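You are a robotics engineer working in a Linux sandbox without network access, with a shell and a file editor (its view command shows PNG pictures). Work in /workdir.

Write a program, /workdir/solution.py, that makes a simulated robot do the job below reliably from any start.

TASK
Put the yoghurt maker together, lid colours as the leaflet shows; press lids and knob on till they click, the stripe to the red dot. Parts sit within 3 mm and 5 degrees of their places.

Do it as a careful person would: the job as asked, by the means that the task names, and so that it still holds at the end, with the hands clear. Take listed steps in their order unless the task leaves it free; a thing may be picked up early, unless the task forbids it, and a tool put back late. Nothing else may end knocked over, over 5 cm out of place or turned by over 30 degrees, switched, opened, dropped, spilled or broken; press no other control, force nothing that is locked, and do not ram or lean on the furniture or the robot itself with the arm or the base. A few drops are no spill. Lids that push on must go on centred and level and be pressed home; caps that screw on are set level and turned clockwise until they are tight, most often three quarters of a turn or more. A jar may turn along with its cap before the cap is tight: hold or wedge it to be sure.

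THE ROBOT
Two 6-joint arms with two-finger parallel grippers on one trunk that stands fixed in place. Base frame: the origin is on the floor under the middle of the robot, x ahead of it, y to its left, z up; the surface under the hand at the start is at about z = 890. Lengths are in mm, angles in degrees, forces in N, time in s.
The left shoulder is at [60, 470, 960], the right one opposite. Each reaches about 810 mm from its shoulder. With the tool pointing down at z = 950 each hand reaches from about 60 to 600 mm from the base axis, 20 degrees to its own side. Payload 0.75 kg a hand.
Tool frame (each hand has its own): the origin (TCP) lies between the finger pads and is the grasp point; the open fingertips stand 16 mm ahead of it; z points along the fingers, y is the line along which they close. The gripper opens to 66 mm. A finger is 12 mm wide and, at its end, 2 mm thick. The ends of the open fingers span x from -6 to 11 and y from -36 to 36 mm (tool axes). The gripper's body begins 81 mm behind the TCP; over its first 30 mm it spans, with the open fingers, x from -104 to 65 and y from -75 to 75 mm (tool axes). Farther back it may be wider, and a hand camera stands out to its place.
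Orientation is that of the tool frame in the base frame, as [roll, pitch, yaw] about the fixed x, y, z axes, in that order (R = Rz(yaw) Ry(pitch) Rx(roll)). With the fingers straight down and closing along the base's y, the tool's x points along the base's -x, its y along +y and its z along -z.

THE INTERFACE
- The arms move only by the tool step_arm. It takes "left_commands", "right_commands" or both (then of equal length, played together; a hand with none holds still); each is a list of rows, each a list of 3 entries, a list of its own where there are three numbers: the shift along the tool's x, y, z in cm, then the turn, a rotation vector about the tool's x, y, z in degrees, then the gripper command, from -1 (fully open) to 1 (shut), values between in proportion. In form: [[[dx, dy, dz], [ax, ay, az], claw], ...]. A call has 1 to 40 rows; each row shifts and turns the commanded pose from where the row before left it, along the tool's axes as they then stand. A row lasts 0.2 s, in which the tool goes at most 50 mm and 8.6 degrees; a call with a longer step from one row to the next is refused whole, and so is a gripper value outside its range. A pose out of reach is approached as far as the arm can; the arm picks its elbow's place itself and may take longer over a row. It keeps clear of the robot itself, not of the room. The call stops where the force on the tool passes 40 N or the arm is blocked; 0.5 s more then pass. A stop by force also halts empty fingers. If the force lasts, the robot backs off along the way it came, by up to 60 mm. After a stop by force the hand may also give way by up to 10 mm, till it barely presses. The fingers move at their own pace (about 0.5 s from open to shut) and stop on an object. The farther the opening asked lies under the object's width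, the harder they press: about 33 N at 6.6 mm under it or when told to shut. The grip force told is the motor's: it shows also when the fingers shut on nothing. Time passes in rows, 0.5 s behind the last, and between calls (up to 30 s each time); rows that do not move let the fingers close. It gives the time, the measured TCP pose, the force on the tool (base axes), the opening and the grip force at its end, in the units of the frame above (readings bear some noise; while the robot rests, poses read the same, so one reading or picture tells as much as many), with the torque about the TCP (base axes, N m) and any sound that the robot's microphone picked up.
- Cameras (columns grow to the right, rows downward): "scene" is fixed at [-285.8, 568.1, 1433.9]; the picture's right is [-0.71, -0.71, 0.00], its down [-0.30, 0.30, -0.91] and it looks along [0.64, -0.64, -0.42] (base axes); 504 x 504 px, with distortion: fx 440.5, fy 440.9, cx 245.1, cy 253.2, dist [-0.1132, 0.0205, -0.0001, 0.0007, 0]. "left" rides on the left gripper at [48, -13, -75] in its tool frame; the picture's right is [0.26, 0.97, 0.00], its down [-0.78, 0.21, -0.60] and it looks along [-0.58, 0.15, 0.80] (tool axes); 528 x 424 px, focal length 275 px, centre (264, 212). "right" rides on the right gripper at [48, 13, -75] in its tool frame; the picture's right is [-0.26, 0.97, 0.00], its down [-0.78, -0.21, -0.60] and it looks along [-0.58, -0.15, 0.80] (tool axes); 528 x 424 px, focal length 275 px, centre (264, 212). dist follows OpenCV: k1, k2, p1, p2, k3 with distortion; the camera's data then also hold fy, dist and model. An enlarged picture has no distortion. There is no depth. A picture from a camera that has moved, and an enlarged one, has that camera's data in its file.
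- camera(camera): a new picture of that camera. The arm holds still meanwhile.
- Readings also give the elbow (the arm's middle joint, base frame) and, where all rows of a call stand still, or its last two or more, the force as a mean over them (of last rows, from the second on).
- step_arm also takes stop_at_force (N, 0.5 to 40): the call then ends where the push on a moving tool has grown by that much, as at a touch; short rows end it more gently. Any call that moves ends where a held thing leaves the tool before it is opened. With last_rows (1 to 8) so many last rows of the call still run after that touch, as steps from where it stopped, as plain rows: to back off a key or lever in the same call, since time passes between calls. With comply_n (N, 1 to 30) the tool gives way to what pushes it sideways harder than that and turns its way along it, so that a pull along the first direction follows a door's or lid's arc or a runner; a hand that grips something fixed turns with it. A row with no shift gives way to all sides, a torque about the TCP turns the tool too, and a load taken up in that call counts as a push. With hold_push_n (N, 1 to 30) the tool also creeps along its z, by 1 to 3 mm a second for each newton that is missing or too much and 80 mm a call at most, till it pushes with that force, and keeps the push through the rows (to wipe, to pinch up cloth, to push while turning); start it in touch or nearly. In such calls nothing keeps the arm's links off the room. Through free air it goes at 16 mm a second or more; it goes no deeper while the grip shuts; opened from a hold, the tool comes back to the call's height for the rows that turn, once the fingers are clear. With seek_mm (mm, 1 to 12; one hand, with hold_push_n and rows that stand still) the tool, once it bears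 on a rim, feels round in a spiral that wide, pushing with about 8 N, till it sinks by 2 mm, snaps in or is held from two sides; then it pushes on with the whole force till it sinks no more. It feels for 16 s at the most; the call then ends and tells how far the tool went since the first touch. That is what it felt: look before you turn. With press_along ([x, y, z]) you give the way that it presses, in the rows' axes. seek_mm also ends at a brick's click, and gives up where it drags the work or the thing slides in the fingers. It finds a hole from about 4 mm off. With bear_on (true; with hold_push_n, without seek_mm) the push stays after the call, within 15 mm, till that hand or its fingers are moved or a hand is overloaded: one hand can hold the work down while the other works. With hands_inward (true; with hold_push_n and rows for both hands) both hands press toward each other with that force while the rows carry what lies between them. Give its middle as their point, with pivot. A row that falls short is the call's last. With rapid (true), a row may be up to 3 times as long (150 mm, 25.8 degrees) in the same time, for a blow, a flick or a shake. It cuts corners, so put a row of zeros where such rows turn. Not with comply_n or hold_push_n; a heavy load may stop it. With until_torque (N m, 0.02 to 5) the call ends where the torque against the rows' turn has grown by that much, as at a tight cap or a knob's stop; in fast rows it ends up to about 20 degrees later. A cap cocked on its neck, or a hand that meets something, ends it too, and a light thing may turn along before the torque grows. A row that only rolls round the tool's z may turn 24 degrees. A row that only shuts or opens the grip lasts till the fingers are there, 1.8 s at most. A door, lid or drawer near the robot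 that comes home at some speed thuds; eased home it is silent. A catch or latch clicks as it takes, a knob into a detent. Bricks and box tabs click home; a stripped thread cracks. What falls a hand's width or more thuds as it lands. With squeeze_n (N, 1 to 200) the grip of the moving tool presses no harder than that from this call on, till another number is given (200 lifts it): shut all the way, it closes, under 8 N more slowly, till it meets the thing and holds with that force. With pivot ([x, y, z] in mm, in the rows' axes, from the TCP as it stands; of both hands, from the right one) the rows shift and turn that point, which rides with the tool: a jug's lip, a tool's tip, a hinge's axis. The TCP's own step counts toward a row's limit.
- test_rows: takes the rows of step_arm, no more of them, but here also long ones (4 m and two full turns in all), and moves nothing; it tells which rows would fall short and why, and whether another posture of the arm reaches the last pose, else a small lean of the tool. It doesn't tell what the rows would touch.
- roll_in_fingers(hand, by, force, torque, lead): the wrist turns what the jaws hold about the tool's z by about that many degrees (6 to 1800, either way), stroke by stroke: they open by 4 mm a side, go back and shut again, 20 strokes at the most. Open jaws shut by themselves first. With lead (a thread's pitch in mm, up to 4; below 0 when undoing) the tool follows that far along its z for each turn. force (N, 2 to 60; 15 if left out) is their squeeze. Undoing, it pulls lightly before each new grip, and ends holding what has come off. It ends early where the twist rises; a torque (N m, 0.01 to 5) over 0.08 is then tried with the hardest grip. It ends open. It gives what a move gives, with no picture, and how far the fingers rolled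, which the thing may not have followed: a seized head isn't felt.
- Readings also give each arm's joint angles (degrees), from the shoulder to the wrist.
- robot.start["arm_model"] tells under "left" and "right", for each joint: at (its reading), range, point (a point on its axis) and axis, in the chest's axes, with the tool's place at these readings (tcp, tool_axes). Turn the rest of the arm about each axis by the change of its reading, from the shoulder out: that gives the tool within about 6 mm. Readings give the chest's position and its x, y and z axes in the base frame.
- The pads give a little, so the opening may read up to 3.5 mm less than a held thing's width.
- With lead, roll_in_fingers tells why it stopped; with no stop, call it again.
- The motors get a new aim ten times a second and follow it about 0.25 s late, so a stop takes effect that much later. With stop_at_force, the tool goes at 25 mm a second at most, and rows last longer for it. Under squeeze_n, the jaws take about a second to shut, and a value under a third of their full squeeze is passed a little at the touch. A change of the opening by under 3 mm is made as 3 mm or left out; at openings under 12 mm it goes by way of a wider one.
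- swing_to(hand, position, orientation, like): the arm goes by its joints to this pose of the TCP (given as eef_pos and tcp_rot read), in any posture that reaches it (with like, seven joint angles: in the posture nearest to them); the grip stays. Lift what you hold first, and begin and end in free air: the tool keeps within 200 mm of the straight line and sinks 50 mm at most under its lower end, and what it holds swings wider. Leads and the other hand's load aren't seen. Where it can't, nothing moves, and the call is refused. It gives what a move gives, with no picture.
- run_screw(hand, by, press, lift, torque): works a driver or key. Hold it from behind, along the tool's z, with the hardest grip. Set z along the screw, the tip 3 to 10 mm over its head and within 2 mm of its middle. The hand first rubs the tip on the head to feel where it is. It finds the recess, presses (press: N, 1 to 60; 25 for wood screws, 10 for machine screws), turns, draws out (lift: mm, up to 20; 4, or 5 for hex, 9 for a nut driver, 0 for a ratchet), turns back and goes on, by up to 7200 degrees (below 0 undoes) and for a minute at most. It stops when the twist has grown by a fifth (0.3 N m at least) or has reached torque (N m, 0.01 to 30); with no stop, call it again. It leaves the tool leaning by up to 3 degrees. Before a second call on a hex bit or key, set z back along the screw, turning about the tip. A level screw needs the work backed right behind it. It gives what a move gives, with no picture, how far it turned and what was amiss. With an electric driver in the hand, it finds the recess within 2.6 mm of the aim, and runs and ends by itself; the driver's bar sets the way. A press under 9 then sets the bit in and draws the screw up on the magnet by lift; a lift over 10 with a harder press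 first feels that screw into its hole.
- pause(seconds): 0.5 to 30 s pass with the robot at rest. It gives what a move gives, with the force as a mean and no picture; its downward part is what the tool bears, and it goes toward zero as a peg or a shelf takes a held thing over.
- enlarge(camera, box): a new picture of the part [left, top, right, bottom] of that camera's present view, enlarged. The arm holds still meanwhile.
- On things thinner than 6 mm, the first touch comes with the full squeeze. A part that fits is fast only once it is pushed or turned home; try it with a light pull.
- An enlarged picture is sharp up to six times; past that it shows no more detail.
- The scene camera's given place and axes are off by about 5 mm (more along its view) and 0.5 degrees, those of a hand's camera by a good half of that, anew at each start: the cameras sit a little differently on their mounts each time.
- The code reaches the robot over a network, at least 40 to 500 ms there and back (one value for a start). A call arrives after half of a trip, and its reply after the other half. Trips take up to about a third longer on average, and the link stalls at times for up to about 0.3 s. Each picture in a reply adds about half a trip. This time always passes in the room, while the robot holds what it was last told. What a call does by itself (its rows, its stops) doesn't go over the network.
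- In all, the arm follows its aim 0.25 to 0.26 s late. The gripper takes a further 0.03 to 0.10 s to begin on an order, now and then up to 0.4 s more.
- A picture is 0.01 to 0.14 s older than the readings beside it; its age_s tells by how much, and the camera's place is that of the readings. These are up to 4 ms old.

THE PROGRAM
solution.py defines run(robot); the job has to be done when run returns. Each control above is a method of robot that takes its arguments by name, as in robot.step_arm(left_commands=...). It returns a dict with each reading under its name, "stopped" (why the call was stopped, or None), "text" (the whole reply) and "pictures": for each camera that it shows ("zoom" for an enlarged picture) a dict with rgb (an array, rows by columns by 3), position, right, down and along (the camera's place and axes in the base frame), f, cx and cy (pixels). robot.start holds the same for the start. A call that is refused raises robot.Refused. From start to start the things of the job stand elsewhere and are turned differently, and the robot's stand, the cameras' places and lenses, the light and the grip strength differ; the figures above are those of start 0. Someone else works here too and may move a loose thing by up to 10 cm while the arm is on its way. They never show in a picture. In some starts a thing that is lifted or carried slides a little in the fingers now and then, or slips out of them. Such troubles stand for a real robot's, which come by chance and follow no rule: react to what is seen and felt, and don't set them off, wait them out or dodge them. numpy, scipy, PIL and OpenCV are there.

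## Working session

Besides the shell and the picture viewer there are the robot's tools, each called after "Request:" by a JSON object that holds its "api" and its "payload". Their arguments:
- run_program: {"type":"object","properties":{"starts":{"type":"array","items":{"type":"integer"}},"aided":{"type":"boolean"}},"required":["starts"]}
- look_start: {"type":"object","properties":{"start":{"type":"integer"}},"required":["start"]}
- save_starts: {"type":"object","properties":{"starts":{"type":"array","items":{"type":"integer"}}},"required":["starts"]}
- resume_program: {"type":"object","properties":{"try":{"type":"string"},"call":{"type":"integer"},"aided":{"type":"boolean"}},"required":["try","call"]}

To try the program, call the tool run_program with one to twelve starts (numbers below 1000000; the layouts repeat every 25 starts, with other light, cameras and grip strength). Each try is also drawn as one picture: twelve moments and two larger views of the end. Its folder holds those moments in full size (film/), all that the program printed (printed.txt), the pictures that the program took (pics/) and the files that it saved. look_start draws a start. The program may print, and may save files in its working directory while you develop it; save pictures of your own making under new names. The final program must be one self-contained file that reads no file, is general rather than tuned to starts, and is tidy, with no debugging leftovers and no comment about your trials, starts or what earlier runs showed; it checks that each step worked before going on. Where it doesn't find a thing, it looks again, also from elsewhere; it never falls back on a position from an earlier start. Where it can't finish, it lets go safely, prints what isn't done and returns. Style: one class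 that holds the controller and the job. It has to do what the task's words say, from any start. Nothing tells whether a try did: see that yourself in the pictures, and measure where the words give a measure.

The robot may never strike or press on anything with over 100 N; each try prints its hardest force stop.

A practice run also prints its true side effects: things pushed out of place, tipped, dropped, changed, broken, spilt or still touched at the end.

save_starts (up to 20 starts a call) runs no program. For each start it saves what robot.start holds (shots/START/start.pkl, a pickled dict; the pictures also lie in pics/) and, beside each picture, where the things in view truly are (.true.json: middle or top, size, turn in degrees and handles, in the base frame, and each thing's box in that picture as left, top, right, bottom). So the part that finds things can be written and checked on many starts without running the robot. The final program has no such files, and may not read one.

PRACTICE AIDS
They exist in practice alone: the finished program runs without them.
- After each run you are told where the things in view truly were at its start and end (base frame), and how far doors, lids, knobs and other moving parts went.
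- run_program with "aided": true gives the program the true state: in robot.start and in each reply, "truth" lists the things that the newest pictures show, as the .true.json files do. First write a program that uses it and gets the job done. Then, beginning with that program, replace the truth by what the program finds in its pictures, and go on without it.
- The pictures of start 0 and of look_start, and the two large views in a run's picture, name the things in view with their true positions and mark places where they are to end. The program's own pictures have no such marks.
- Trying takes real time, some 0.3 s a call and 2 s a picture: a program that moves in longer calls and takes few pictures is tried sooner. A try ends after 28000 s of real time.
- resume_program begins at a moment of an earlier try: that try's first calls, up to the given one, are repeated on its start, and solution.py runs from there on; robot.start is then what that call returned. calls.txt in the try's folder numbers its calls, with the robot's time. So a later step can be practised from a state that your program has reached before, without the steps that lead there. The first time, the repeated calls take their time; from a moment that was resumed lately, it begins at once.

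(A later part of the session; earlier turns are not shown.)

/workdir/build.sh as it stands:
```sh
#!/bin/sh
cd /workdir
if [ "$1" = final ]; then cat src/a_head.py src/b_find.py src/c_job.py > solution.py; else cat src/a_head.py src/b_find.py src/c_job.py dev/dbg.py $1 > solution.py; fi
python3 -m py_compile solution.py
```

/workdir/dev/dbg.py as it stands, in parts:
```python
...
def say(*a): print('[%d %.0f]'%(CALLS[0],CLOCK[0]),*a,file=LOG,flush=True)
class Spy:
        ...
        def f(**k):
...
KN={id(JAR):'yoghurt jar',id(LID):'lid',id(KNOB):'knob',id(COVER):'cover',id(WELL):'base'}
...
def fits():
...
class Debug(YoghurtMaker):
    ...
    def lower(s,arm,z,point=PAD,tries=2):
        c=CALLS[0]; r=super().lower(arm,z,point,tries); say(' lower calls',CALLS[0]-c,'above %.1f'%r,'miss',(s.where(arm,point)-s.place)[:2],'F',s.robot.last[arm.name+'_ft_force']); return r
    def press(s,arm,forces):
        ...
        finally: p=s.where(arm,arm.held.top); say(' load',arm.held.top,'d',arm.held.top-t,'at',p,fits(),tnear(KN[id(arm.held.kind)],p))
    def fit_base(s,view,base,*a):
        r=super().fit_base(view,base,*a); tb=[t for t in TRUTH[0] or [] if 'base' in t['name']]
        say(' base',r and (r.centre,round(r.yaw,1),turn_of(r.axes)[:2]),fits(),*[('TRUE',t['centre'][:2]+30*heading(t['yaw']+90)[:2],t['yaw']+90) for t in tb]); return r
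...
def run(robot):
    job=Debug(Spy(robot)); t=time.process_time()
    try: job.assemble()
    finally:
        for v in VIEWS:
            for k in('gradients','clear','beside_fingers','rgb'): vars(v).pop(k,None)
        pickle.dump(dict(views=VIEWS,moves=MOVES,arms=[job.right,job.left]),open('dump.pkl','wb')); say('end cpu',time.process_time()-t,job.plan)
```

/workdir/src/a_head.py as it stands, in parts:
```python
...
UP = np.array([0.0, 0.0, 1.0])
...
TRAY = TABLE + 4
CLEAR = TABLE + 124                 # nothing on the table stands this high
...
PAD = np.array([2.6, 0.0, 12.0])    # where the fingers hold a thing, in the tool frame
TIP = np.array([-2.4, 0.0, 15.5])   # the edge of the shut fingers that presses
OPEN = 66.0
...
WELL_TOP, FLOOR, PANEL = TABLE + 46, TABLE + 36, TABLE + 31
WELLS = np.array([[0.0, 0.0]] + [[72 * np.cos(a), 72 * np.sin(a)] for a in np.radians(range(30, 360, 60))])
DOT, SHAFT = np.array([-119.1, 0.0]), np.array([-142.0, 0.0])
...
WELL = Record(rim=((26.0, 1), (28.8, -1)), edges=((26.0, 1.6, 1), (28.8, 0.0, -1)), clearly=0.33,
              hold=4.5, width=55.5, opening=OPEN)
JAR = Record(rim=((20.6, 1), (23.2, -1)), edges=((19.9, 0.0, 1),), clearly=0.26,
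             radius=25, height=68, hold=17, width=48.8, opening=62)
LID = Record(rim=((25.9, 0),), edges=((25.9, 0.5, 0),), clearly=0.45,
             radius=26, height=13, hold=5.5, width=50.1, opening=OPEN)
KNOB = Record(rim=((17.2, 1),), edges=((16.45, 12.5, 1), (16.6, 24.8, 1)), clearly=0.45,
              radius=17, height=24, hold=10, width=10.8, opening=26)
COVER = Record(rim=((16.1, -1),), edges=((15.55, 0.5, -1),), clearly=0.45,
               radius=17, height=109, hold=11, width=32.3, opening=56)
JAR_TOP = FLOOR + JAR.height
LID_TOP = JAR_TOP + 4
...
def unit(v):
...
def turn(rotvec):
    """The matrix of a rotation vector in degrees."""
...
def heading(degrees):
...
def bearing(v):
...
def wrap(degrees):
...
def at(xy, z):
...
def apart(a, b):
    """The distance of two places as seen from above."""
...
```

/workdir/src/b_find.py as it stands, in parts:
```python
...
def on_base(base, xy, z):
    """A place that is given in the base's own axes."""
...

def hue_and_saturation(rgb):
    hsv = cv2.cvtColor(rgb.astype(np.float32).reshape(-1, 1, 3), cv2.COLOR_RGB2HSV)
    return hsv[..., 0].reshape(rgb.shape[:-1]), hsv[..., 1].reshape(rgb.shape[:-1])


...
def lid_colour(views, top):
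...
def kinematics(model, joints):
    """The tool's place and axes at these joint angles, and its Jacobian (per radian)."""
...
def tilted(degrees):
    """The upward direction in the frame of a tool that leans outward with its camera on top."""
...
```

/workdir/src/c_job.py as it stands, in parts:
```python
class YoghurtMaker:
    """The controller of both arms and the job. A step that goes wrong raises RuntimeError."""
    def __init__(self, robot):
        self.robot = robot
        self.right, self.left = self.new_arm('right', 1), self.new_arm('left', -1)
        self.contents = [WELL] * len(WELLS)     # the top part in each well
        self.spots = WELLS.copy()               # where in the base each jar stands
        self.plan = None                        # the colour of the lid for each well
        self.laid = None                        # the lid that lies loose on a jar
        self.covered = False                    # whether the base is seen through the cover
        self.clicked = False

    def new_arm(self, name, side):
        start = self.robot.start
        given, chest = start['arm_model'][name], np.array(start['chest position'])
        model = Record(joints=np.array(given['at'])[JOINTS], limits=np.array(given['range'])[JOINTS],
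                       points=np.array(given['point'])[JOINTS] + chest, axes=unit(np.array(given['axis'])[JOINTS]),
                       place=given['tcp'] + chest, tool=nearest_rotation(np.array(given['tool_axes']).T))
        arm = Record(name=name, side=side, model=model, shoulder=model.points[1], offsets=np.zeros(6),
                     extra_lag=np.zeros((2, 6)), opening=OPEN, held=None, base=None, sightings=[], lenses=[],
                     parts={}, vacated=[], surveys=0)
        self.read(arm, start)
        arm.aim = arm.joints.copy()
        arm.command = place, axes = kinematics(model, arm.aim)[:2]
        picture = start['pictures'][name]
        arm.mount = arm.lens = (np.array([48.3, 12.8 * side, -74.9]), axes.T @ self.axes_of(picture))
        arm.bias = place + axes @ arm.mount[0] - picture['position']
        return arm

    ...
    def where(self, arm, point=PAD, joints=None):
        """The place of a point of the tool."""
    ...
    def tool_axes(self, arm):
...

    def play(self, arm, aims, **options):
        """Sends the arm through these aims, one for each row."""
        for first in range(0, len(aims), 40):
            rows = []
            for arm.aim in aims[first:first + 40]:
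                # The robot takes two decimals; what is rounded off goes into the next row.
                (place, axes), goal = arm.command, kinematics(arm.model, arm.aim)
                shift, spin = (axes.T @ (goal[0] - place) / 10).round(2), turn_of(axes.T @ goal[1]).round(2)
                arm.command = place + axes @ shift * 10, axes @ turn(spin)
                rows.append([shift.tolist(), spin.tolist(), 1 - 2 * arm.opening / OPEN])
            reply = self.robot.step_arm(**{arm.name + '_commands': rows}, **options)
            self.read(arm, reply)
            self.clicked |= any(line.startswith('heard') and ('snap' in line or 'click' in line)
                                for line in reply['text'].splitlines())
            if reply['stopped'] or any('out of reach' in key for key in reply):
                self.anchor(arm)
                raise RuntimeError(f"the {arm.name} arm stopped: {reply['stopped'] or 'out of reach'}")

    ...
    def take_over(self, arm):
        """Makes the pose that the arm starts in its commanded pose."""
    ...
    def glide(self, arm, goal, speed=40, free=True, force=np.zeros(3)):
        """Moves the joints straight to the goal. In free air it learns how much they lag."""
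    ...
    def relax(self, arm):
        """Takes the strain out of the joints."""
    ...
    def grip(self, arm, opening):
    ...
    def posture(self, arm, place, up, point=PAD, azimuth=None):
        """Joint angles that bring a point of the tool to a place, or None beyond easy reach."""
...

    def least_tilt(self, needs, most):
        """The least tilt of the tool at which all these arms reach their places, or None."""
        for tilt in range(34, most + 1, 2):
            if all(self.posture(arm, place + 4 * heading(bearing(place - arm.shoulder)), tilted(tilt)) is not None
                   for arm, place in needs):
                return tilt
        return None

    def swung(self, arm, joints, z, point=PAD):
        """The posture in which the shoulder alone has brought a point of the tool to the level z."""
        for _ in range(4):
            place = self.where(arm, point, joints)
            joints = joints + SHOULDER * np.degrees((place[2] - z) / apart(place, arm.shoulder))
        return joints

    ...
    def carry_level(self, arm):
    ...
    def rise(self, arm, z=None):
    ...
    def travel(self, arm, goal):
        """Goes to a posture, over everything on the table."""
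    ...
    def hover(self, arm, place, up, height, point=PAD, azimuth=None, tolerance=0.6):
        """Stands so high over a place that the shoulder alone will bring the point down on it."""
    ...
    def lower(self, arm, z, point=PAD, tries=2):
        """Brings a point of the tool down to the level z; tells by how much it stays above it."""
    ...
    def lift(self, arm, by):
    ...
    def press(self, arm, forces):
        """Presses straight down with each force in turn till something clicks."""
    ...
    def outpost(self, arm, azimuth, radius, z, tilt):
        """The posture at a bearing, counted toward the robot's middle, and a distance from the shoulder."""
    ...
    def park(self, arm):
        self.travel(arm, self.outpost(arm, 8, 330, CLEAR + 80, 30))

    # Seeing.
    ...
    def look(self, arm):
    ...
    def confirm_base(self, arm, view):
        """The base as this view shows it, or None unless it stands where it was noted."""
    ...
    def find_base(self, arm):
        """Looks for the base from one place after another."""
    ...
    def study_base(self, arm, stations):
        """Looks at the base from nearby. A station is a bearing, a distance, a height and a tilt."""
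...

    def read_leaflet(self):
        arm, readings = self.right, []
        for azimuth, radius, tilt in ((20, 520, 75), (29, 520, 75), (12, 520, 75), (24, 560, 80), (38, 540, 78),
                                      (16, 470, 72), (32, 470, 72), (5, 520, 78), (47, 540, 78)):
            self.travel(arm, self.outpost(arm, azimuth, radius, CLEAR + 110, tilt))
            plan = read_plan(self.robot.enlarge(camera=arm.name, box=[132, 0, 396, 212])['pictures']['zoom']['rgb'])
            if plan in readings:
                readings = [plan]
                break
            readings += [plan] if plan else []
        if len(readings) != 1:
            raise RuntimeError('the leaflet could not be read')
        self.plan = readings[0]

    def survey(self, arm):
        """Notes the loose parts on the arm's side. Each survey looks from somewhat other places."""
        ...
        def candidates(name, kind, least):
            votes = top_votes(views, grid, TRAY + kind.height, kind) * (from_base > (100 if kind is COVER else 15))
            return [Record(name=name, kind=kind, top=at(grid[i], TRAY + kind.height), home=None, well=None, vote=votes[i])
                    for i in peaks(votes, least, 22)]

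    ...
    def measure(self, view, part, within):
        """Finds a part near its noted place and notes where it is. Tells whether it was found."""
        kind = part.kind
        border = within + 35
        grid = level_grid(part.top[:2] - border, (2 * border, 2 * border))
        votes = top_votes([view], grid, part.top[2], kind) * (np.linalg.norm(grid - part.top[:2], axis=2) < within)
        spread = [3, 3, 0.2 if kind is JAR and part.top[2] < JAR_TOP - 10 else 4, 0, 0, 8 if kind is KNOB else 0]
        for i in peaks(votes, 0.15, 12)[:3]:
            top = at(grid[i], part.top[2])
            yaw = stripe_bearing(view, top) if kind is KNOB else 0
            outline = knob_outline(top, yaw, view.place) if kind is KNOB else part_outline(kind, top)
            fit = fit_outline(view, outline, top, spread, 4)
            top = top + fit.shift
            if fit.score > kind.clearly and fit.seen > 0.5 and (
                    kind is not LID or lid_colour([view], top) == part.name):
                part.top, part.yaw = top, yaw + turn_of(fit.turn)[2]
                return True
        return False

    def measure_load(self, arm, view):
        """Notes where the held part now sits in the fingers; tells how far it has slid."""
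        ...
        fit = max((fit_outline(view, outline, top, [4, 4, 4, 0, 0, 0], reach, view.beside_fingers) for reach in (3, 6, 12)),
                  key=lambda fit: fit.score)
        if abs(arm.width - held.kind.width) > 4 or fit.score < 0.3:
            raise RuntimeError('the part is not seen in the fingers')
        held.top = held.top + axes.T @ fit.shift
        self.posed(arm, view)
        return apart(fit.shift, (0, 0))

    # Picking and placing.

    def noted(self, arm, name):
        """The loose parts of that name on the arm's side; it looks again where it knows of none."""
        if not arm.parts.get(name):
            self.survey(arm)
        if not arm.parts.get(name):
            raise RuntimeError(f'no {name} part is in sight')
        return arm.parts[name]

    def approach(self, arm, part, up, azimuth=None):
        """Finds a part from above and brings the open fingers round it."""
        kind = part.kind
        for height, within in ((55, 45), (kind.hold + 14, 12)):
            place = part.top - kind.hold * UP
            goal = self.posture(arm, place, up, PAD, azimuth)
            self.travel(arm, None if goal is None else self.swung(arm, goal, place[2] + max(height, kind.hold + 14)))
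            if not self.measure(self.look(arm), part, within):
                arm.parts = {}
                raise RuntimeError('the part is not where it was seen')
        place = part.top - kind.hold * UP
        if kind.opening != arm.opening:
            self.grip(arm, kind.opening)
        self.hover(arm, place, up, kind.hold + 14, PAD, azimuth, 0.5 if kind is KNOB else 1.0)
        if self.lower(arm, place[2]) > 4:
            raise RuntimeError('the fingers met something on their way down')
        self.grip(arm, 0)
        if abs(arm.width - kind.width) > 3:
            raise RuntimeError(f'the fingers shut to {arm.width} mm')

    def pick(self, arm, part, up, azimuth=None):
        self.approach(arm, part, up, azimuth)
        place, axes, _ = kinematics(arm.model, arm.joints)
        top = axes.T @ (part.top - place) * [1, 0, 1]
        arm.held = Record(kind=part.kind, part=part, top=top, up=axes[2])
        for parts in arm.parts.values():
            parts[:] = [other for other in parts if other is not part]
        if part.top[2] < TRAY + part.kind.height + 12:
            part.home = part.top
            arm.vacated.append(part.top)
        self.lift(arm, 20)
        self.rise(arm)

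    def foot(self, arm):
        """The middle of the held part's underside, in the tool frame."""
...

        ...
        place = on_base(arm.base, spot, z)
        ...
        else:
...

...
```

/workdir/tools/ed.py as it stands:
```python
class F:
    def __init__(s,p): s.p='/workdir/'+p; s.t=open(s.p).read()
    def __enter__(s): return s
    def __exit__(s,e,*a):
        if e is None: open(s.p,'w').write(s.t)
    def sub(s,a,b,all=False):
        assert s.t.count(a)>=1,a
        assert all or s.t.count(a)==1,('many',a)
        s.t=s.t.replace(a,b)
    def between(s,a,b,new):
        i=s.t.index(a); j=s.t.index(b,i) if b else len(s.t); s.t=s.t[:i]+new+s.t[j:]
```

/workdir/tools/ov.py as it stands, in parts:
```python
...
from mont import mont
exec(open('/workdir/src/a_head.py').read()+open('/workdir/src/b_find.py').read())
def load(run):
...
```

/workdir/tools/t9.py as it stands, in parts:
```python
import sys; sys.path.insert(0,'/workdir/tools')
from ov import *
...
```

```bash
cd /workdir && cp -r src src_020 && cat > /tmp/e1.py <<'EOF'
import sys; sys.path.insert(0,'/workdir/tools')
from ed import F
with F('src/a_head.py') as f:
    f.sub("edges=((19.9, 0.0, 1),), clearly=0.26,", "edges=((19.9, 0.0, 1),), clearly=0.33,")
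    f.sub("radius=26, height=13, hold=5.5, width=50.1, opening=OPEN)", "radius=26, height=13, hold=5.5, width=50.1, opening=60)")
with F('src/c_job.py') as f:
    f.sub("""        self.covered = False                    # whether the base is seen through the cover
        self.clicked = False
""","""        self.knob_on = self.cover_on = False
        self.clicked = False                    # whether a click was heard in the present step
""")
    f.sub("""            reply = self.robot.step_arm(**{arm.name + '_commands': rows}, **options)
""","""            reply = self.robot.step_arm(**{arm.name + '_commands': rows})
""")
    f.sub("def play(self, arm, aims, **options):","def play(self, arm, aims):")
    f.between("    def least_tilt(", "    def swung(", '''    def least_tilt(self, arm, places, most, azimuth=None):
        """The least tilt of the tool at which the arm reaches all these places, or None.

        The azimuth, if one is given, holds for the first place alone.
        """
        for tilt in range(34, most + 1, 2):
            if all(self.posture(arm, place + 4 * heading(bearing(place - arm.shoulder)), tilted(tilt), PAD,
                                azimuth if place is places[0] else None) is not None for place in places):
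                return tilt
        return None

''')
    f.sub("""            if fit.score > kind.clearly and fit.seen > 0.5 and (
                    kind is not LID or lid_colour([view], top) == part.name):
""","""            # Glass has faint edges, so for a jar the votes count as well.
            clear = max(fit.score, votes[i] if kind is JAR else 0) > kind.clearly
            if clear and fit.seen > 0.5 and (kind is not LID or lid_colour([view], top) == part.name):
""")
    f.between("    # Picking and placing.", None, '''    # Picking and placing.

    def noted(self, arm, name):
        """The loose parts of that name on the arm's side; it looks again where it knows of none."""
        if not arm.parts.get(name):
            self.survey(arm)
        if not arm.parts.get(name):
            raise RuntimeError(f'no {name} is in sight')
        return arm.parts[name]

    def grasp(self, arm, part, goal):
        """The hand's upward direction and azimuth for taking a part and bringing it to the goal."""
        radial = bearing(part.top - arm.shoulder)
        azimuths = [radial + arm.side * aside for aside in (12, 24, 0, 36, -12)]
        if part.kind is LID and part.well is None:
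            # Fingers that close across the tray's corners keep clear of its rim.
            azimuths = [arm.side * azimuth for azimuth in (45, 35, 55, 25, 65)] + azimuths
        if part.kind is JAR:
            others = [other.top for other in arm.parts.get('jar', []) if other is not part]
            azimuths.sort(key=lambda azimuth: -min([finger_room(part.top, azimuth, top) for top in others] + [8]))
        most = 44 if part.kind is LID else 62
        for azimuth in azimuths:
            tilt = self.least_tilt(arm, [part.top - part.kind.hold * UP, goal], most, azimuth)
            if tilt is not None:
                return tilted(tilt), azimuth
        return tilted(most), azimuths[0]

    def approach(self, arm, part, up, azimuth):
        """Finds a part from above and shuts the fingers on it."""
        kind = part.kind
        arm.opening = OPEN if kind is KNOB else kind.opening
        for height, within in ((55, 45), (kind.hold + 14, 12)):
            place = part.top - kind.hold * UP
            goal = self.posture(arm, place, up, PAD, azimuth)
            self.travel(arm, None if goal is None else self.swung(arm, goal, place[2] + height))
            if not self.measure(self.look(arm), part, within):
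                arm.parts = {}
                raise RuntimeError('the part is not where it was seen')
        place = part.top - kind.hold * UP
        arm.opening = kind.opening
        self.hover(arm, place, up, kind.hold + 14, PAD, azimuth, 0.5 if kind is KNOB else 1.0)
        if kind is KNOB:
            self.grip(arm, kind.opening)
        if self.lower(arm, place[2]) > 4:
            raise RuntimeError('the fingers met something on their way down')
        self.grip(arm, 0)
        if abs(arm.width - kind.width) > 3:
            raise RuntimeError(f'the fingers shut to {arm.width} mm')

    def pick(self, arm, part, up, azimuth):
        self.approach(arm, part, up, azimuth)
        place, axes, _ = kinematics(arm.model, arm.joints)
        top = axes.T @ (part.top - place) * [1, 0, 1]
        arm.held = Record(kind=part.kind, part=part, top=top, up=axes[2])
        for parts in arm.parts.values():
            parts[:] = [other for other in parts if other is not part]
        if part.top[2] < TRAY + part.kind.height + 12:
            arm.vacancy = Record(place=at(part.top, TRAY), azimuth=azimuth)
        self.lift(arm, 20)
        self.rise(arm)

    def foot(self, arm):
        """The middle of the held part's underside, in the tool frame."""
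        return arm.held.top - arm.held.kind.height * arm.held.up

    def carry_over(self, arm, spot, z, azimuth=None):
        """Brings the load to the base and looks where a spot of the base is; gives that place."""
        place = on_base(arm.base, spot, z)
        radial = bearing(place - arm.shoulder)
        for back, aside in ((10, -30), (0, 30)) if arm.held.kind is KNOB else ((55, 0), (75, 25), (35, -30)):
            station = at(place - back * heading(radial) + aside * heading(radial + 90), self.carry_level(arm) + 5)
            self.travel(arm, self.posture(arm, station, arm.held.up, PAD, azimuth))
            view = self.look(arm)
            self.measure_load(arm, view)
            seen = self.confirm_base(arm, view)
            if seen:
                return on_base(seen, spot, z + seen.centre[2] - WELL_TOP)
        self.refind_base(arm)
        raise RuntimeError('the base had moved')

    def land(self, arm, place, depth, tolerance, azimuth=None):
        """Lets the load down through a place till it comes down true; tells whether it did."""
        for _ in range(7):
            self.hover(arm, place, arm.held.up, 12, self.foot(arm), azimuth, min(0.6, tolerance / 2))
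            if self.measure_load(arm, self.look(arm)) < 0.9:
                above = self.lower(arm, place[2] - depth, self.foot(arm), 1 + (depth > 5))
                if above < 7 and apart(self.where(arm, self.foot(arm)), place) < tolerance:
                    return True
                self.lift(arm, 12 + depth - above)
        return False

    def release(self, arm):
        """Lets the load go and gives its record."""
        held, arm.held = arm.held, None
        held.part.top = self.where(arm, held.top)
        self.grip(arm, held.kind.opening)
        self.lift(arm, 25)
        return held.part

    def set_aside(self, arm):
        """Puts the load down where the arm last took a part, so that it can be taken afresh."""
        held, vacancy = arm.held, arm.vacancy
        self.rise(arm)
        self.hover(arm, vacancy.place + 6 * UP, held.up, 12, self.foot(arm), vacancy.azimuth, 1.5)
        self.lower(arm, TRAY, self.foot(arm), 1)
        part = self.release(arm)
        part.top, part.well = at(part.top, TRAY + held.kind.height), None
        arm.parts.setdefault(part.name, []).insert(0, part)

    def inspect(self, arm, part, within):
        """Looks from above for a part in the base; gives its place in the base's axes."""
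        self.rise(arm, part.top[2] + 40)
        view = self.look(arm)
        seen = self.confirm_base(arm, view)
        if not seen or not self.measure(view, part, within):
            return None
        return (turn([0, 0, -seen.yaw]) @ (part.top - seen.centre))[:2]

    # The steps of the job.

    def prepare_right(self):
        self.park(self.right)
        self.find_base(self.right)
        self.study_base(self.right, ((0, -20, 20, 35), (5, -60, 30, 24), (-5, 10, 40, 48)))

    def prepare_left(self):
        self.park(self.right)
        self.park(self.left)
        self.find_base(self.left)
        self.study_base(self.left, ((0, -40, 30, 44), (5, -110, 30, 32), (-4, -20, 60, 58)))
        self.survey(self.left)
        self.park(self.left)

    def fetch_base(self):
        """Slides the empty base forward, where need be, till the arms reach all of it."""
        arm = self.right
        if apart(arm.base.centre, arm.shoulder) < 602 and apart(arm.base.centre, self.left.shoulder) < 702:
            return
        x, y, _ = arm.base.centre
        goal_y = np.clip(-60, y - 25, y + 25)
        goal_x = min(a.shoulder[0] + np.sqrt(reach ** 2 - (goal_y - a.shoulder[1]) ** 2)
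                     for a, reach in ((arm, 590), (self.left, 690)))
        goal = at((min(x, goal_x), goal_y), WELL_TOP)
        ring = Record(kind=WELL, top=arm.base.centre)
        tilt = self.least_tilt(arm, [ring.top], 46)
        if tilt is None:
            raise RuntimeError('the base is out of reach')
        azimuth = max(bearing(place - arm.shoulder) for place in (ring.top, goal, at((x, goal_y), 0))) + 12
        self.approach(arm, ring, tilted(tilt), azimuth)
        z = self.where(arm)[2]
        for stop in (at((x - min(20, x - goal[0]), goal_y), z), at(goal, z)):
            pull = 12 * unit(at(stop - self.where(arm), 0))
            self.glide(arm, self.posture(arm, stop, tilted(tilt), PAD, azimuth), 10, free=False, force=pull)
            self.relax(arm)
        arm.base = Record(centre=at(self.where(arm), WELL_TOP), yaw=arm.base.yaw)
        self.grip(arm, OPEN)
        self.lift(arm, 25)
        self.study_base(arm, ((0, -20, 20, 35), (-4, 10, 40, 46)))

    def seat_jar(self, well):
        arm = self.right
        over_well = on_base(arm.base, WELLS[well], JAR_TOP + 15)
        if not arm.held:
            jar = min(self.noted(arm, 'jar'), key=lambda part: apart(part.top, arm.shoulder))
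            self.pick(arm, jar, *self.grasp(arm, jar, over_well))
        if not self.land(arm, self.carry_over(arm, WELLS[well], FLOOR + 7), 11, 3.0):
            self.set_aside(arm)
            raise RuntimeError('the jar did not go into its well')
        jar = self.release(arm)
        self.contents[well] = JAR
        spot = self.inspect(arm, jar, 15)
        if spot is None or apart(spot, WELLS[well]) > 3 or jar.top[2] > JAR_TOP + 5:
            self.contents[well] = WELL
            self.pick(arm, jar, self.tool_axes(arm)[2], None)
            self.set_aside(arm)
            raise RuntimeError('the jar did not sit in its well')
        self.spots[well] = spot

    def owner(self, colour):
        """The arm that holds a lid or has it on its side. They look again where neither knows of it."""
        arms = (self.right, self.left)
        for surveyor in [None] + sorted(arms, key=lambda arm: arm is not self.last_owner):
            if surveyor:
                self.park(self.other(surveyor))
                self.survey(surveyor)
            for arm in arms:
                if arm.held or arm.parts.get(colour):
                    self.last_owner = arm
                    return arm
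        raise RuntimeError('the lid is not in sight')

    def other(self, arm):
        return self.left if arm is self.right else self.right

    def lay_lid(self, arm, colour, well):
        """Lays a lid loosely on a jar and leaves it to the right arm."""
        if not arm.held:
            lid = self.laid or arm.parts[colour][0]
            self.pick(arm, lid, *self.grasp(arm, lid, on_base(arm.base, WELLS[well], JAR_TOP + 20)))
            self.laid = None
        if not self.land(arm, self.carry_over(arm, self.spots[well], JAR_TOP), 1, 1.0):
            raise RuntimeError('the lid did not come down on the middle of its jar')
        self.laid = self.release(arm)
        self.laid.well, self.laid.pressed = well, False

    def hand_over(self, colour, well):
        """The left arm lays a lid on its jar, or on a nearer open one for the right arm to take."""
        left = self.left
        self.park(self.right)
        tops = [on_base(left.base, xy, JAR_TOP + 20) for xy in WELLS]
        if self.least_tilt(left, [tops[well]], 40) is None:
            well = min((i for i, kind in enumerate(self.contents) if kind is JAR),
                       key=lambda i: apart(tops[i], left.shoulder))
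        self.lay_lid(left, colour, well)

    def check_lid(self):
        """Looks at the lid that lies loose on a jar; one that lies askew is set aside."""
        arm, lid = self.right, self.laid
        self.park(self.left)
        lid.top = on_base(arm.base, self.spots[lid.well], LID_TOP)
        up, azimuth = self.grasp(arm, lid, lid.top + 20 * UP)
        self.hover(arm, lid.top, up, 40, PAD, azimuth, 10)
        spot = self.inspect(arm, lid, 25)
        if spot is None:
            self.refind_base(arm)
            if lid.unseen:
                self.laid = None
            lid.unseen = True
            raise RuntimeError('the lid is not seen on its jar')
        if lid.pressed or apart(spot, self.spots[lid.well]) + max(lid.top[2] - LID_TOP + 1, 0) > 5:
            self.pick(arm, lid, up, azimuth)
            self.laid = None
            self.set_aside(arm)
            raise RuntimeError('the lid lay askew')
        return up

    def fit_lid(self, well):
        right, colour = self.right, self.plan[well]
        if not self.laid and self.owner(colour) is self.left:
            self.hand_over(colour, well)
        if self.laid and self.laid.well != well:
            self.check_lid()
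        if not self.laid or self.laid.well != well:
            self.park(self.left)
            self.lay_lid(right, colour, well)
        if not self.clicked:
            up = self.check_lid()
            self.grip(right, 0)
            self.hover(right, self.laid.top, up, 12, TIP, tolerance=1.0)
            self.lower(right, LID_TOP - 2, TIP, 1)
            self.laid.pressed = True
            self.press(right, (20, 26))
            self.lift(right, 30)
            self.grip(right, OPEN)
        if not self.clicked:
            raise RuntimeError('the lid did not click')
        self.contents[well], self.laid = LID, None

    def fit_knob(self):
        arm = self.right
        if not arm.held:
            knob = self.noted(arm, 'knob')[0]
            self.travel(arm, self.posture(arm, knob.top + 50 * UP, tilted(34)))
            if not self.measure(self.look(arm), knob, 45):
                arm.parts['knob'].pop(0)
                raise RuntimeError('the knob is not where it was seen')
            # The camera's side of the hand goes over the end of the bar that has no stripe.
            radial = bearing(knob.top - arm.shoulder)
            self.pick(arm, knob, tilted(0), radial + 180 + np.clip(wrap(knob.yaw - radial), -168, 168))
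        azimuth = arm.base.yaw + 180
        if self.land(arm, self.carry_over(arm, SHAFT, PANEL + 8, azimuth), 3, 0.8, azimuth):
            self.press(arm, (18, 26))
        if not self.clicked:
            self.lift(arm, 30)
            self.set_aside(arm)
            raise RuntimeError('the knob did not click')
        self.knob_on = True
        self.inspect(arm, self.release(arm), 15)

    def fit_cover(self):
        arm = self.left
        self.park(self.right)
        if not arm.held:
            cover = self.noted(arm, 'cover')[0]
            self.pick(arm, cover, *self.grasp(arm, cover, at(arm.base.centre, CLEAR + COVER.height - COVER.hold)))
        if not self.land(arm, self.carry_over(arm, WELLS[0], FLOOR + 8), 9, 3.0):
            raise RuntimeError('the cover did not go down')
        cover = self.release(arm)
        spot = self.inspect(arm, cover, 20)
        if spot is None or apart(spot, WELLS[0]) > 3.5:
            arm.parts['cover'] = [cover]
            raise RuntimeError('the cover does not sit on the base')
        self.cover_on = True

    def recover(self):
        """After a setback: opens hands that hold nothing and lifts them clear."""
        for arm in (self.right, self.left):
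            if arm.held and abs(arm.width - arm.held.kind.width) > 4:
                arm.held, arm.parts = None, {}
            if not arm.held and arm.opening == 0:
                self.relax(arm)
                self.grip(arm, OPEN)
            self.rise(arm)
            if not arm.held and arm.opening != OPEN:
                self.grip(arm, OPEN)

    def attempt(self, what, step, *arguments):
        """Does a step, and does it again after a setback."""
        self.clicked = False
        for _ in range(8):
            try:
                return step(*arguments)
            except RuntimeError as setback:
                print(f'{what}: {setback}')
                with suppress(RuntimeError):
                    self.recover()
        raise RuntimeError(f'gave up on {what}')

    def far_first(self, arm):
        """The wells in the order of work: the middle one, then the others toward the arm."""
        return [0] + sorted(range(1, 7), key=lambda i: -apart(on_base(arm.base, WELLS[i], 0), arm.shoulder))

    def assemble(self):
        self.take_over(self.right)
        self.take_over(self.left)
        self.attempt('finding the base', self.prepare_right)
        self.attempt('drawing the base near', self.fetch_base)
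        self.attempt('finding the base', self.prepare_left)
        self.attempt('reading the leaflet', self.read_leaflet)
        for well in self.far_first(self.right):
            self.attempt(f'jar {well}', self.seat_jar, well)
        for well in self.far_first(self.left):
            self.attempt(f'the {self.plan[well]} lid', self.fit_lid, well)
        self.attempt('the knob', self.fit_knob)
        self.attempt('the cover', self.fit_cover)

    def undone(self):
        jars, lids = (sum(kind is top for kind in self.contents) for top in (WELL, JAR))
        missing = {f'{jars} of the jars': jars, f'{jars + lids} of the lids': jars + lids,
                   'the knob': not self.knob_on, 'the cover': not self.cover_on}
        return [what for what, count in missing.items() if count]

    def work(self):
        """Does the job; in any case it ends with empty hands that stand clear."""
        try:
            self.assemble()
        except (RuntimeError, self.robot.Refused) as failure:
            print(failure)
        for arm in (self.right, self.left):
            with suppress(RuntimeError, self.robot.Refused):
                if arm.held:
                    self.set_aside(arm)
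                self.park(arm)
        print('Not fitted: ' + ', '.join(self.undone()) if self.undone() else 'The yoghurt maker is put together.')


def run(robot):
    YoghurtMaker(robot).work()
''')
    f.sub("parts={}, vacated=[], surveys=0)","parts={}, vacancy=None, surveys=0)")
    f.sub("home=None, well=None, vote=votes[i])","well=None, unseen=False, vote=votes[i])")
    f.sub("""        self.travel(arm, self.outpost(arm, 8, 330, CLEAR + 80, 30))
""","""        goal = self.outpost(arm, 8, 330, CLEAR + 80, 30)
        if np.abs(goal - arm.joints).max() > 4:
            self.travel(arm, goal)
""")
    f.sub("""    def read_leaflet(self):""","""    def refind_base(self, arm):
        self.find_base(arm)
        self.study_base(arm, ((0, -20, 60, 35),))

    def read_leaflet(self):""")
    f.sub("""        self.laid = None                        # the lid that lies loose on a jar
""","""        self.laid = None                        # the lid that lies loose on a jar
        self.last_owner = self.right            # the arm on whose side a lid was last looked for
""")
with F('src/b_find.py') as f:
    f.sub("""def hue_and_saturation(""",'''def finger_room(top, azimuth, neighbour):
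    """The gap between a neighbouring jar and the fingers that stand open round the jar with this top."""
    fingers = [top + side * (JAR.opening / 2 + outward) * heading(azimuth + 90) - back * heading(azimuth)
               for side in (-1, 1) for outward, back in ((2, -6), (5, 10), (10, 25))]
    return min(apart(finger, neighbour) for finger in fingers) - JAR.radius


def hue_and_saturation(''')
EOF
python3 /tmp/e1.py; grep -n "covered" src/*.py; sed -n '/def confirm_base/,/def calibrate/p' src/c_job.py
```

```text
src/c_job.py:277:        seen = self.fit_base(view, arm.base, [3, 3, 4 * upright, 0, 0, 0.1], 0.3 if self.covered else 0.42)
    def confirm_base(self, arm, view):
        """The base as this view shows it, or None unless it stands where it was noted."""
        # With the tool upright the arm is far from the postures that it was calibrated in.
        upright = self.tool_axes(arm)[2, 2] < -0.97
        seen = self.fit_base(view, arm.base, [3, 3, 4 * upright, 0, 0, 0.1], 0.3 if self.covered else 0.42)
        return seen if seen and apart(seen.centre, arm.base.centre) < (7 if upright else 3.5) else None

    def calibrate(self, arm):
```

```bash
cd /workdir && cat > /tmp/e2.py <<'EOF'
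import sys; sys.path.insert(0,'/workdir/tools')
from ed import F
with F('src/c_job.py') as f:
    f.sub("0.3 if self.covered else 0.42","0.3 if self.knob_on else 0.42")
    f.sub("""        arm.opening = kind.opening
        self.hover(arm, place, up, kind.hold + 14, PAD, azimuth, 0.5 if kind is KNOB else 1.0)
        if kind is KNOB:
            self.grip(arm, kind.opening)
""","""        if arm.opening != kind.opening:
            self.grip(arm, kind.opening)
        self.hover(arm, place, up, kind.hold + 14, PAD, azimuth, 0.5 if kind is KNOB else 1.0)
""")
    f.sub("self.lower(arm, place[2] - depth, self.foot(arm), 1 + (depth > 5))","self.lower(arm, place[2] - depth, self.foot(arm))")
    f.sub("self.laid.well, self.laid.pressed = well, False","self.laid.well, self.laid.pressed, self.laid.unseen = well, False, False")
    f.sub("well=None, unseen=False, vote","well=None, vote")
    f.sub("""        arm = self.right
        if not arm.held:
            knob =""","""        arm = self.right
        self.park(self.left)
        if not arm.held:
            knob =""")
with F('dev/dbg.py') as f:
    f.sub("""    def fit_base(s,""","""    def land(s,arm,place,depth,tolerance,azimuth=None):
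        ml=s.measure_load
        def m(a,v):
            r=ml(a,v); b=YoghurtMaker.fit_base(s,v,a.base,[3,3,0,0,0,0.1],0.1); say('  hoverbase',b and (b.centre-s.seen.centre)[:2],fits()); return r
        s.measure_load=m; c=CALLS[0]
        try: r=super().land(arm,place,depth,tolerance,azimuth)
        finally: del s.measure_load
        say(' land',KN[id(arm.held.kind)],r,'calls',CALLS[0]-c); return r
    def fit_base(s,""")
    f.sub("""r=super().fit_base(view,base,*a); tb=""","""r=s.seen=super().fit_base(view,base,*a); tb=""")
    f.sub("try: job.assemble()","try: job.work()")
    f.sub("say(' lower calls',CALLS[0]-c,","say(' lower',arm.name,KN[id(arm.held.kind)].split()[-1] if arm.held else 'none','calls',CALLS[0]-c,")
EOF
python3 /tmp/e2.py && ./build.sh
```

```text
(no output)
```

Request:
{"api": "run_program", "payload": {"starts": [0,1,2,3,4,5], "aided": true}}

```text
start 0: the program ran to its end; ended at 812 s after 422 calls; force stops 0; side effects: none; picture: runs/026_start0/film.png
truly, at the start (base frame, mm): yoghurt maker base middle [533.0, -65.0, 913.0], turned -89.0 degrees; yoghurt jar middle [625.0, -265.0, 928.0], turned -90.0 degrees; yoghurt jar middle [625.0, -350.0, 928.0], turned -90.0 degrees; yoghurt jar middle [637.0, -437.0, 928.0], turned -36.0 degrees; yoghurt jar middle [545.0, -265.0, 928.0], turned -90.0 degrees; yoghurt jar middle [545.0, -350.0, 928.0], turned -90.0 degrees; yoghurt jar middle [544.0, -460.0, 928.0], turned -179.0 degrees; yoghurt jar middle [465.0, -265.0, 928.0], turned -90.0 degrees; yoghurt maker cover middle [552.0, 242.0, 948.0], turned -85.0 degrees; red jar lid middle [374.0, 316.0, 900.0], turned -85.0 degrees; orange jar lid middle [385.0, -265.0, 900.0], turned -90.0 degrees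; yellow jar lid middle [391.0, 136.0, 900.0], turned -85.0 degrees; green jar lid middle [366.0, -426.0, 900.0], turned 35.0 degrees; blue jar lid middle [468.0, -461.0, 900.0], turned 67.0 degrees; purple jar lid middle [392.0, 218.0, 900.0], turned -113.0 degrees; black jar lid middle [385.0, -350.0, 900.0], turned -90.0 degrees
truly, at the end (base frame, mm): yoghurt maker base middle [450.0, -57.0, 913.0], turned -88.0 degrees; yoghurt jar middle [483.0, -128.0, 960.0], turned -70.0 degrees; yoghurt jar middle [417.0, -23.0, 960.0], turned -51.0 degrees; yoghurt jar middle [633.0, -451.0, 919.0], turned 7.0 degrees; yoghurt jar middle [543.0, -90.0, 960.0], turned -74.0 degrees; yoghurt jar middle [477.0, 16.0, 960.0], turned -55.0 degrees; yoghurt jar middle [541.0, -18.0, 960.0], turned -138.0 degrees; yoghurt jar middle [480.0, -56.0, 960.0], turned -67.0 degrees; yoghurt maker cover middle [552.0, 242.0, 948.0], turned -85.0 degrees; red jar lid middle [374.0, 316.0, 900.0], turned -85.0 degrees; orange jar lid middle [385.0, -265.0, 900.0], turned -90.0 degrees; yellow jar lid middle [391.0, 136.0, 900.0], turned -85.0 degrees; green jar lid middle [366.0, -426.0, 900.0], turned 35.0 degrees; blue jar lid middle [468.0, -461.0, 900.0], turned 67.0 degrees; purple jar lid middle [392.0, 218.0, 900.0], turned -113.0 degrees; black jar lid middle [385.0, -350.0, 900.0], turned -90.0 degrees
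jar 5: the right arm stopped: stopped in row 7 (right hand): the held thing left the tool; the commanded pose is now the measured one
jar 5: the part is not where it was seen
jar 5: the part is not where it was seen
jar 4: the part is not where it was seen
jar 4: the part is not where it was seen
jar 4: the part is not where it was seen
jar 4: no jar is in sight
jar 4: the part is not where it was seen
jar 4: no jar is in sight
jar 4: no jar is in sight
jar 4: the part is not where it was seen
gave up on jar 4
Not fitted: 1 of the jars, 7 of the lids, the knob, the cover

start 1: the program ran to its end; ended at 1065 s after 651 calls; force stops 0; side effects: none; picture: runs/026_start1/film.png
truly, at the start (base frame, mm): yoghurt maker base middle [468.0, -20.0, 913.0], turned -88.0 degrees; yoghurt jar middle [625.0, -215.0, 928.0], turned -90.0 degrees; yoghurt jar middle [625.0, -300.0, 928.0], turned -90.0 degrees; yoghurt jar middle [625.0, -385.0, 928.0], turned -90.0 degrees; yoghurt jar middle [545.0, -215.0, 928.0], turned -90.0 degrees; yoghurt jar middle [545.0, -300.0, 928.0], turned -90.0 degrees; yoghurt jar middle [550.0, -403.0, 928.0], turned -80.0 degrees; yoghurt jar middle [465.0, -215.0, 928.0], turned -90.0 degrees; yoghurt maker cover middle [551.0, 273.0, 948.0], turned -89.0 degrees; red jar lid middle [379.0, 360.0, 900.0], turned -89.0 degrees; orange jar lid middle [385.0, -215.0, 900.0], turned -90.0 degrees; yellow jar lid middle [382.0, 180.0, 900.0], turned -89.0 degrees; green jar lid middle [385.0, -385.0, 900.0], turned -90.0 degrees; blue jar lid middle [465.0, -385.0, 900.0], turned -90.0 degrees; purple jar lid middle [359.0, 290.0, 900.0], turned 91.0 degrees; black jar lid middle [385.0, -300.0, 900.0], turned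 -90.0 degrees
truly, at the end (base frame, mm): yoghurt maker base middle [427.0, -44.0, 913.0], turned -86.0 degrees; yoghurt jar middle [397.0, -82.0, 960.0], turned -65.0 degrees; yoghurt jar middle [462.0, -113.0, 960.0], turned -66.0 degrees; yoghurt jar middle [393.0, -9.0, 960.0], turned -46.0 degrees; yoghurt jar middle [521.0, -74.0, 960.0], turned -76.0 degrees; yoghurt jar middle [452.0, 30.0, 960.0], turned -56.0 degrees; yoghurt jar middle [516.0, -1.0, 960.0], turned -42.0 degrees; yoghurt jar middle [456.0, -41.0, 960.0], turned -75.0 degrees; yoghurt maker cover middle [457.0, -43.0, 981.0], turned -119.0 degrees; red jar lid middle [397.0, -82.0, 991.0], turned -114.0 degrees; orange jar lid middle [462.0, -113.0, 991.0], turned -81.0 degrees; yellow jar lid middle [521.0, -74.0, 991.0], turned -126.0 degrees; green jar lid middle [516.0, -1.0, 991.0], turned -77.0 degrees; blue jar lid middle [452.0, 30.0, 991.0], turned -69.0 degrees; purple jar lid middle [393.0, -9.0, 991.0], turned 71.0 degrees; black jar lid middle [456.0, -41.0, 991.0], turned -76.0 degrees
The yoghurt maker is put together.

start 2: the program ran to its end; ended at 1086 s after 571 calls; force stops 0; side effects: none; picture: runs/026_start2/film.png
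truly, at the start (base frame, mm): yoghurt maker base middle [481.0, -11.0, 913.0], turned -86.0 degrees; yoghurt jar middle [625.0, -215.0, 928.0], turned -90.0 degrees; yoghurt jar middle [625.0, -300.0, 928.0], turned -90.0 degrees; yoghurt jar middle [612.0, -398.0, 928.0], turned -78.0 degrees; yoghurt jar middle [545.0, -215.0, 928.0], turned -90.0 degrees; yoghurt jar middle [545.0, -300.0, 928.0], turned -90.0 degrees; yoghurt jar middle [545.0, -385.0, 928.0], turned -90.0 degrees; yoghurt jar middle [473.0, -205.0, 928.0], turned 17.0 degrees; yoghurt maker cover middle [552.0, 283.0, 948.0], turned -88.0 degrees; red jar lid middle [372.0, 384.0, 900.0], turned -56.0 degrees; orange jar lid middle [398.0, -213.0, 900.0], turned 83.0 degrees; yellow jar lid middle [386.0, 186.0, 900.0], turned -88.0 degrees; green jar lid middle [385.0, -385.0, 900.0], turned -90.0 degrees; blue jar lid middle [465.0, -385.0, 900.0], turned -90.0 degrees; purple jar lid middle [396.0, 295.0, 900.0], turned 168.0 degrees; black jar lid middle [385.0, -300.0, 900.0], turned -90.0 degrees
truly, at the end (base frame, mm): yoghurt maker base middle [421.0, -35.0, 913.0], turned -85.0 degrees; yoghurt jar middle [392.0, -73.0, 960.0], turned -64.0 degrees; yoghurt jar middle [458.0, -104.0, 960.0], turned -64.0 degrees; yoghurt jar middle [385.0, -2.0, 960.0], turned -29.0 degrees; yoghurt jar middle [517.0, -62.0, 960.0], turned -76.0 degrees; yoghurt jar middle [443.0, 40.0, 960.0], turned -56.0 degrees; yoghurt jar middle [509.0, 9.0, 960.0], turned -53.0 degrees; yoghurt jar middle [450.0, -32.0, 960.0], turned 31.0 degrees; yoghurt maker cover middle [450.0, -34.0, 981.0], turned -119.0 degrees; red jar lid middle [392.0, -73.0, 991.0], turned -82.0 degrees; orange jar lid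 middle [458.0, -104.0, 991.0], turned 93.0 degrees; yellow jar lid middle [517.0, -62.0, 991.0], turned -122.0 degrees; green jar lid middle [509.0, 9.0, 991.0], turned -79.0 degrees; blue jar lid middle [443.0, 40.0, 991.0], turned -69.0 degrees; purple jar lid middle [385.0, -2.0, 991.0], turned 146.0 degrees; black jar lid middle [450.0, -32.0, 991.0], turned -74.0 degrees
The yoghurt maker is put together.

start 3: the program ran to its end; ended at 1505 s after 803 calls; force stops 0; side effects: none; picture: runs/026_start3/film.png
truly, at the start (base frame, mm): yoghurt maker base middle [510.0, -11.0, 913.0], turned -92.0 degrees; yoghurt jar middle [625.0, -215.0, 928.0], turned -90.0 degrees; yoghurt jar middle [625.0, -300.0, 928.0], turned -90.0 degrees; yoghurt jar middle [625.0, -385.0, 928.0], turned -90.0 degrees; yoghurt jar middle [545.0, -215.0, 928.0], turned -90.0 degrees; yoghurt jar middle [545.0, -300.0, 928.0], turned -90.0 degrees; yoghurt jar middle [545.0, -385.0, 928.0], turned -90.0 degrees; yoghurt jar middle [479.0, -219.0, 928.0], turned -92.0 degrees; yoghurt maker cover middle [555.0, 280.0, 948.0], turned -90.0 degrees; red jar lid middle [373.0, 356.0, 900.0], turned 106.0 degrees; orange jar lid middle [385.0, -215.0, 900.0], turned -90.0 degrees; yellow jar lid middle [385.0, 190.0, 900.0], turned -90.0 degrees; green jar lid middle [385.0, -409.0, 900.0], turned -21.0 degrees; blue jar lid middle [465.0, -385.0, 900.0], turned -90.0 degrees; purple jar lid middle [385.0, 280.0, 900.0], turned -90.0 degrees; black jar lid middle [385.0, -300.0, 900.0], turned -90.0 degrees
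truly, at the end (base frame, mm): yoghurt maker base middle [431.0, -34.0, 913.0], turned -86.0 degrees; yoghurt jar middle [401.0, -73.0, 960.0], turned -64.0 degrees; yoghurt jar middle [465.0, -104.0, 960.0], turned -65.0 degrees; yoghurt jar middle [396.0, 0.0, 960.0], turned -48.0 degrees; yoghurt jar middle [525.0, -64.0, 960.0], turned -77.0 degrees; yoghurt jar middle [456.0, 40.0, 960.0], turned -56.0 degrees; yoghurt jar middle [521.0, 9.0, 960.0], turned -54.0 degrees; yoghurt jar middle [460.0, -33.0, 960.0], turned -75.0 degrees; yoghurt maker cover middle [460.0, -33.0, 981.0], turned -120.0 degrees; red jar lid middle [401.0, -73.0, 991.0], turned 81.0 degrees; orange jar lid middle [465.0, -104.0, 991.0], turned -80.0 degrees; yellow jar lid middle [525.0, -64.0, 991.0], turned -127.0 degrees; green jar lid middle [521.0, 9.0, 991.0], turned 4.0 degrees; blue jar lid middle [456.0, 40.0, 991.0], turned -73.0 degrees; purple jar lid middle [396.0, 0.0, 991.0], turned -111.0 degrees; black jar lid middle [460.0, -33.0, 991.0], turned -75.0 degrees
the knob: the knob did not click
the knob: the knob did not click
the knob: the knob did not click
the knob: the knob did not click
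the knob: the knob did not click
The yoghurt maker is put together.

start 4: the program ran to its end; ended at 1133 s after 686 calls; force stops 0; side effects: none; picture: runs/026_start4/film.png
truly, at the start (base frame, mm): yoghurt maker base middle [469.0, -11.0, 913.0], turned -95.0 degrees; yoghurt jar middle [640.0, -216.0, 928.0], turned 8.0 degrees; yoghurt jar middle [625.0, -300.0, 928.0], turned -90.0 degrees; yoghurt jar middle [625.0, -385.0, 928.0], turned -90.0 degrees; yoghurt jar middle [553.0, -210.0, 928.0], turned -36.0 degrees; yoghurt jar middle [545.0, -300.0, 928.0], turned -90.0 degrees; yoghurt jar middle [545.0, -385.0, 928.0], turned -90.0 degrees; yoghurt jar middle [465.0, -215.0, 928.0], turned -90.0 degrees; yoghurt maker cover middle [555.0, 300.0, 948.0], turned -85.0 degrees; red jar lid middle [393.0, 391.0, 900.0], turned 104.0 degrees; orange jar lid middle [385.0, -215.0, 900.0], turned -90.0 degrees; yellow jar lid middle [393.0, 195.0, 900.0], turned -85.0 degrees; green jar lid middle [385.0, -385.0, 900.0], turned -90.0 degrees; blue jar lid middle [474.0, -395.0, 900.0], turned 17.0 degrees; purple jar lid middle [385.0, 285.0, 900.0], turned -85.0 degrees; black jar lid middle [386.0, -280.0, 900.0], turned 0.0 degrees
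truly, at the end (base frame, mm): yoghurt maker base middle [428.0, -37.0, 913.0], turned -94.0 degrees; yoghurt jar middle [394.0, -70.0, 960.0], turned 34.0 degrees; yoghurt jar middle [453.0, -110.0, 960.0], turned -64.0 degrees; yoghurt jar middle [398.0, 2.0, 960.0], turned -51.0 degrees; yoghurt jar middle [518.0, -78.0, 960.0], turned -24.0 degrees; yoghurt jar middle [462.0, 33.0, 960.0], turned -58.0 degrees; yoghurt jar middle [523.0, -7.0, 960.0], turned -54.0 degrees; yoghurt jar middle [458.0, -38.0, 960.0], turned -75.0 degrees; yoghurt maker cover middle [458.0, -39.0, 981.0], turned -118.0 degrees; red jar lid middle [394.0, -70.0, 991.0], turned 79.0 degrees; orange jar lid middle [453.0, -110.0, 991.0], turned -80.0 degrees; yellow jar lid middle [518.0, -78.0, 991.0], turned -123.0 degrees; green jar lid middle [523.0, -7.0, 991.0], turned -78.0 degrees; blue jar lid middle [462.0, 33.0, 991.0], turned 33.0 degrees; purple jar lid middle [398.0, 2.0, 991.0], turned -107.0 degrees; black jar lid middle [458.0, -38.0, 991.0], turned 15.0 degrees
jar 3: the part is not where it was seen
The yoghurt maker is put together.

start 5: the program ran to its end; ended at 1171 s after 639 calls; force stops 0; side effects: none; picture: runs/026_start5/film.png
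truly, at the start (base frame, mm): yoghurt maker base middle [521.0, -9.0, 913.0], turned -97.0 degrees; yoghurt jar middle [625.0, -215.0, 928.0], turned -90.0 degrees; yoghurt jar middle [628.0, -290.0, 928.0], turned -10.0 degrees; yoghurt jar middle [751.0, -400.0, 924.0], turned -136.0 degrees; yoghurt jar middle [545.0, -215.0, 928.0], turned -90.0 degrees; yoghurt jar middle [545.0, -300.0, 928.0], turned -90.0 degrees; yoghurt jar middle [545.0, -385.0, 928.0], turned -90.0 degrees; yoghurt jar middle [462.0, -191.0, 928.0], turned 39.0 degrees; yoghurt maker cover middle [555.0, 280.0, 948.0], turned -90.0 degrees; red jar lid middle [385.0, 370.0, 900.0], turned -90.0 degrees; orange jar lid middle [385.0, -215.0, 900.0], turned -90.0 degrees; yellow jar lid middle [385.0, 190.0, 900.0], turned -90.0 degrees; green jar lid middle [367.0, -405.0, 900.0], turned -38.0 degrees; blue jar lid middle [465.0, -385.0, 900.0], turned -90.0 degrees; purple jar lid middle [385.0, 280.0, 900.0], turned -90.0 degrees; black jar lid middle [385.0, -300.0, 900.0], turned -90.0 degrees
truly, at the end (base frame, mm): yoghurt maker base middle [433.0, -33.0, 913.0], turned -94.0 degrees; yoghurt jar middle [458.0, -107.0, 960.0], turned -71.0 degrees; yoghurt jar middle [404.0, 6.0, 960.0], turned 27.0 degrees; yoghurt jar middle [398.0, -66.0, 960.0], turned -91.0 degrees; yoghurt jar middle [522.0, -76.0, 960.0], turned -76.0 degrees; yoghurt jar middle [468.0, 37.0, 960.0], turned -58.0 degrees; yoghurt jar middle [528.0, -3.0, 960.0], turned -55.0 degrees; yoghurt jar middle [464.0, -35.0, 960.0], turned 52.0 degrees; yoghurt maker cover middle [463.0, -36.0, 981.0], turned -119.0 degrees; red jar lid middle [398.0, -66.0, 991.0], turned -115.0 degrees; orange jar lid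 middle [458.0, -107.0, 991.0], turned -80.0 degrees; yellow jar lid middle [522.0, -76.0, 991.0], turned -124.0 degrees; green jar lid middle [528.0, -3.0, 991.0], turned -27.0 degrees; blue jar lid middle [468.0, 37.0, 991.0], turned -72.0 degrees; purple jar lid middle [404.0, 6.0, 991.0], turned -110.0 degrees; black jar lid middle [464.0, -35.0, 991.0], turned -75.0 degrees
The yoghurt maker is put together.
```

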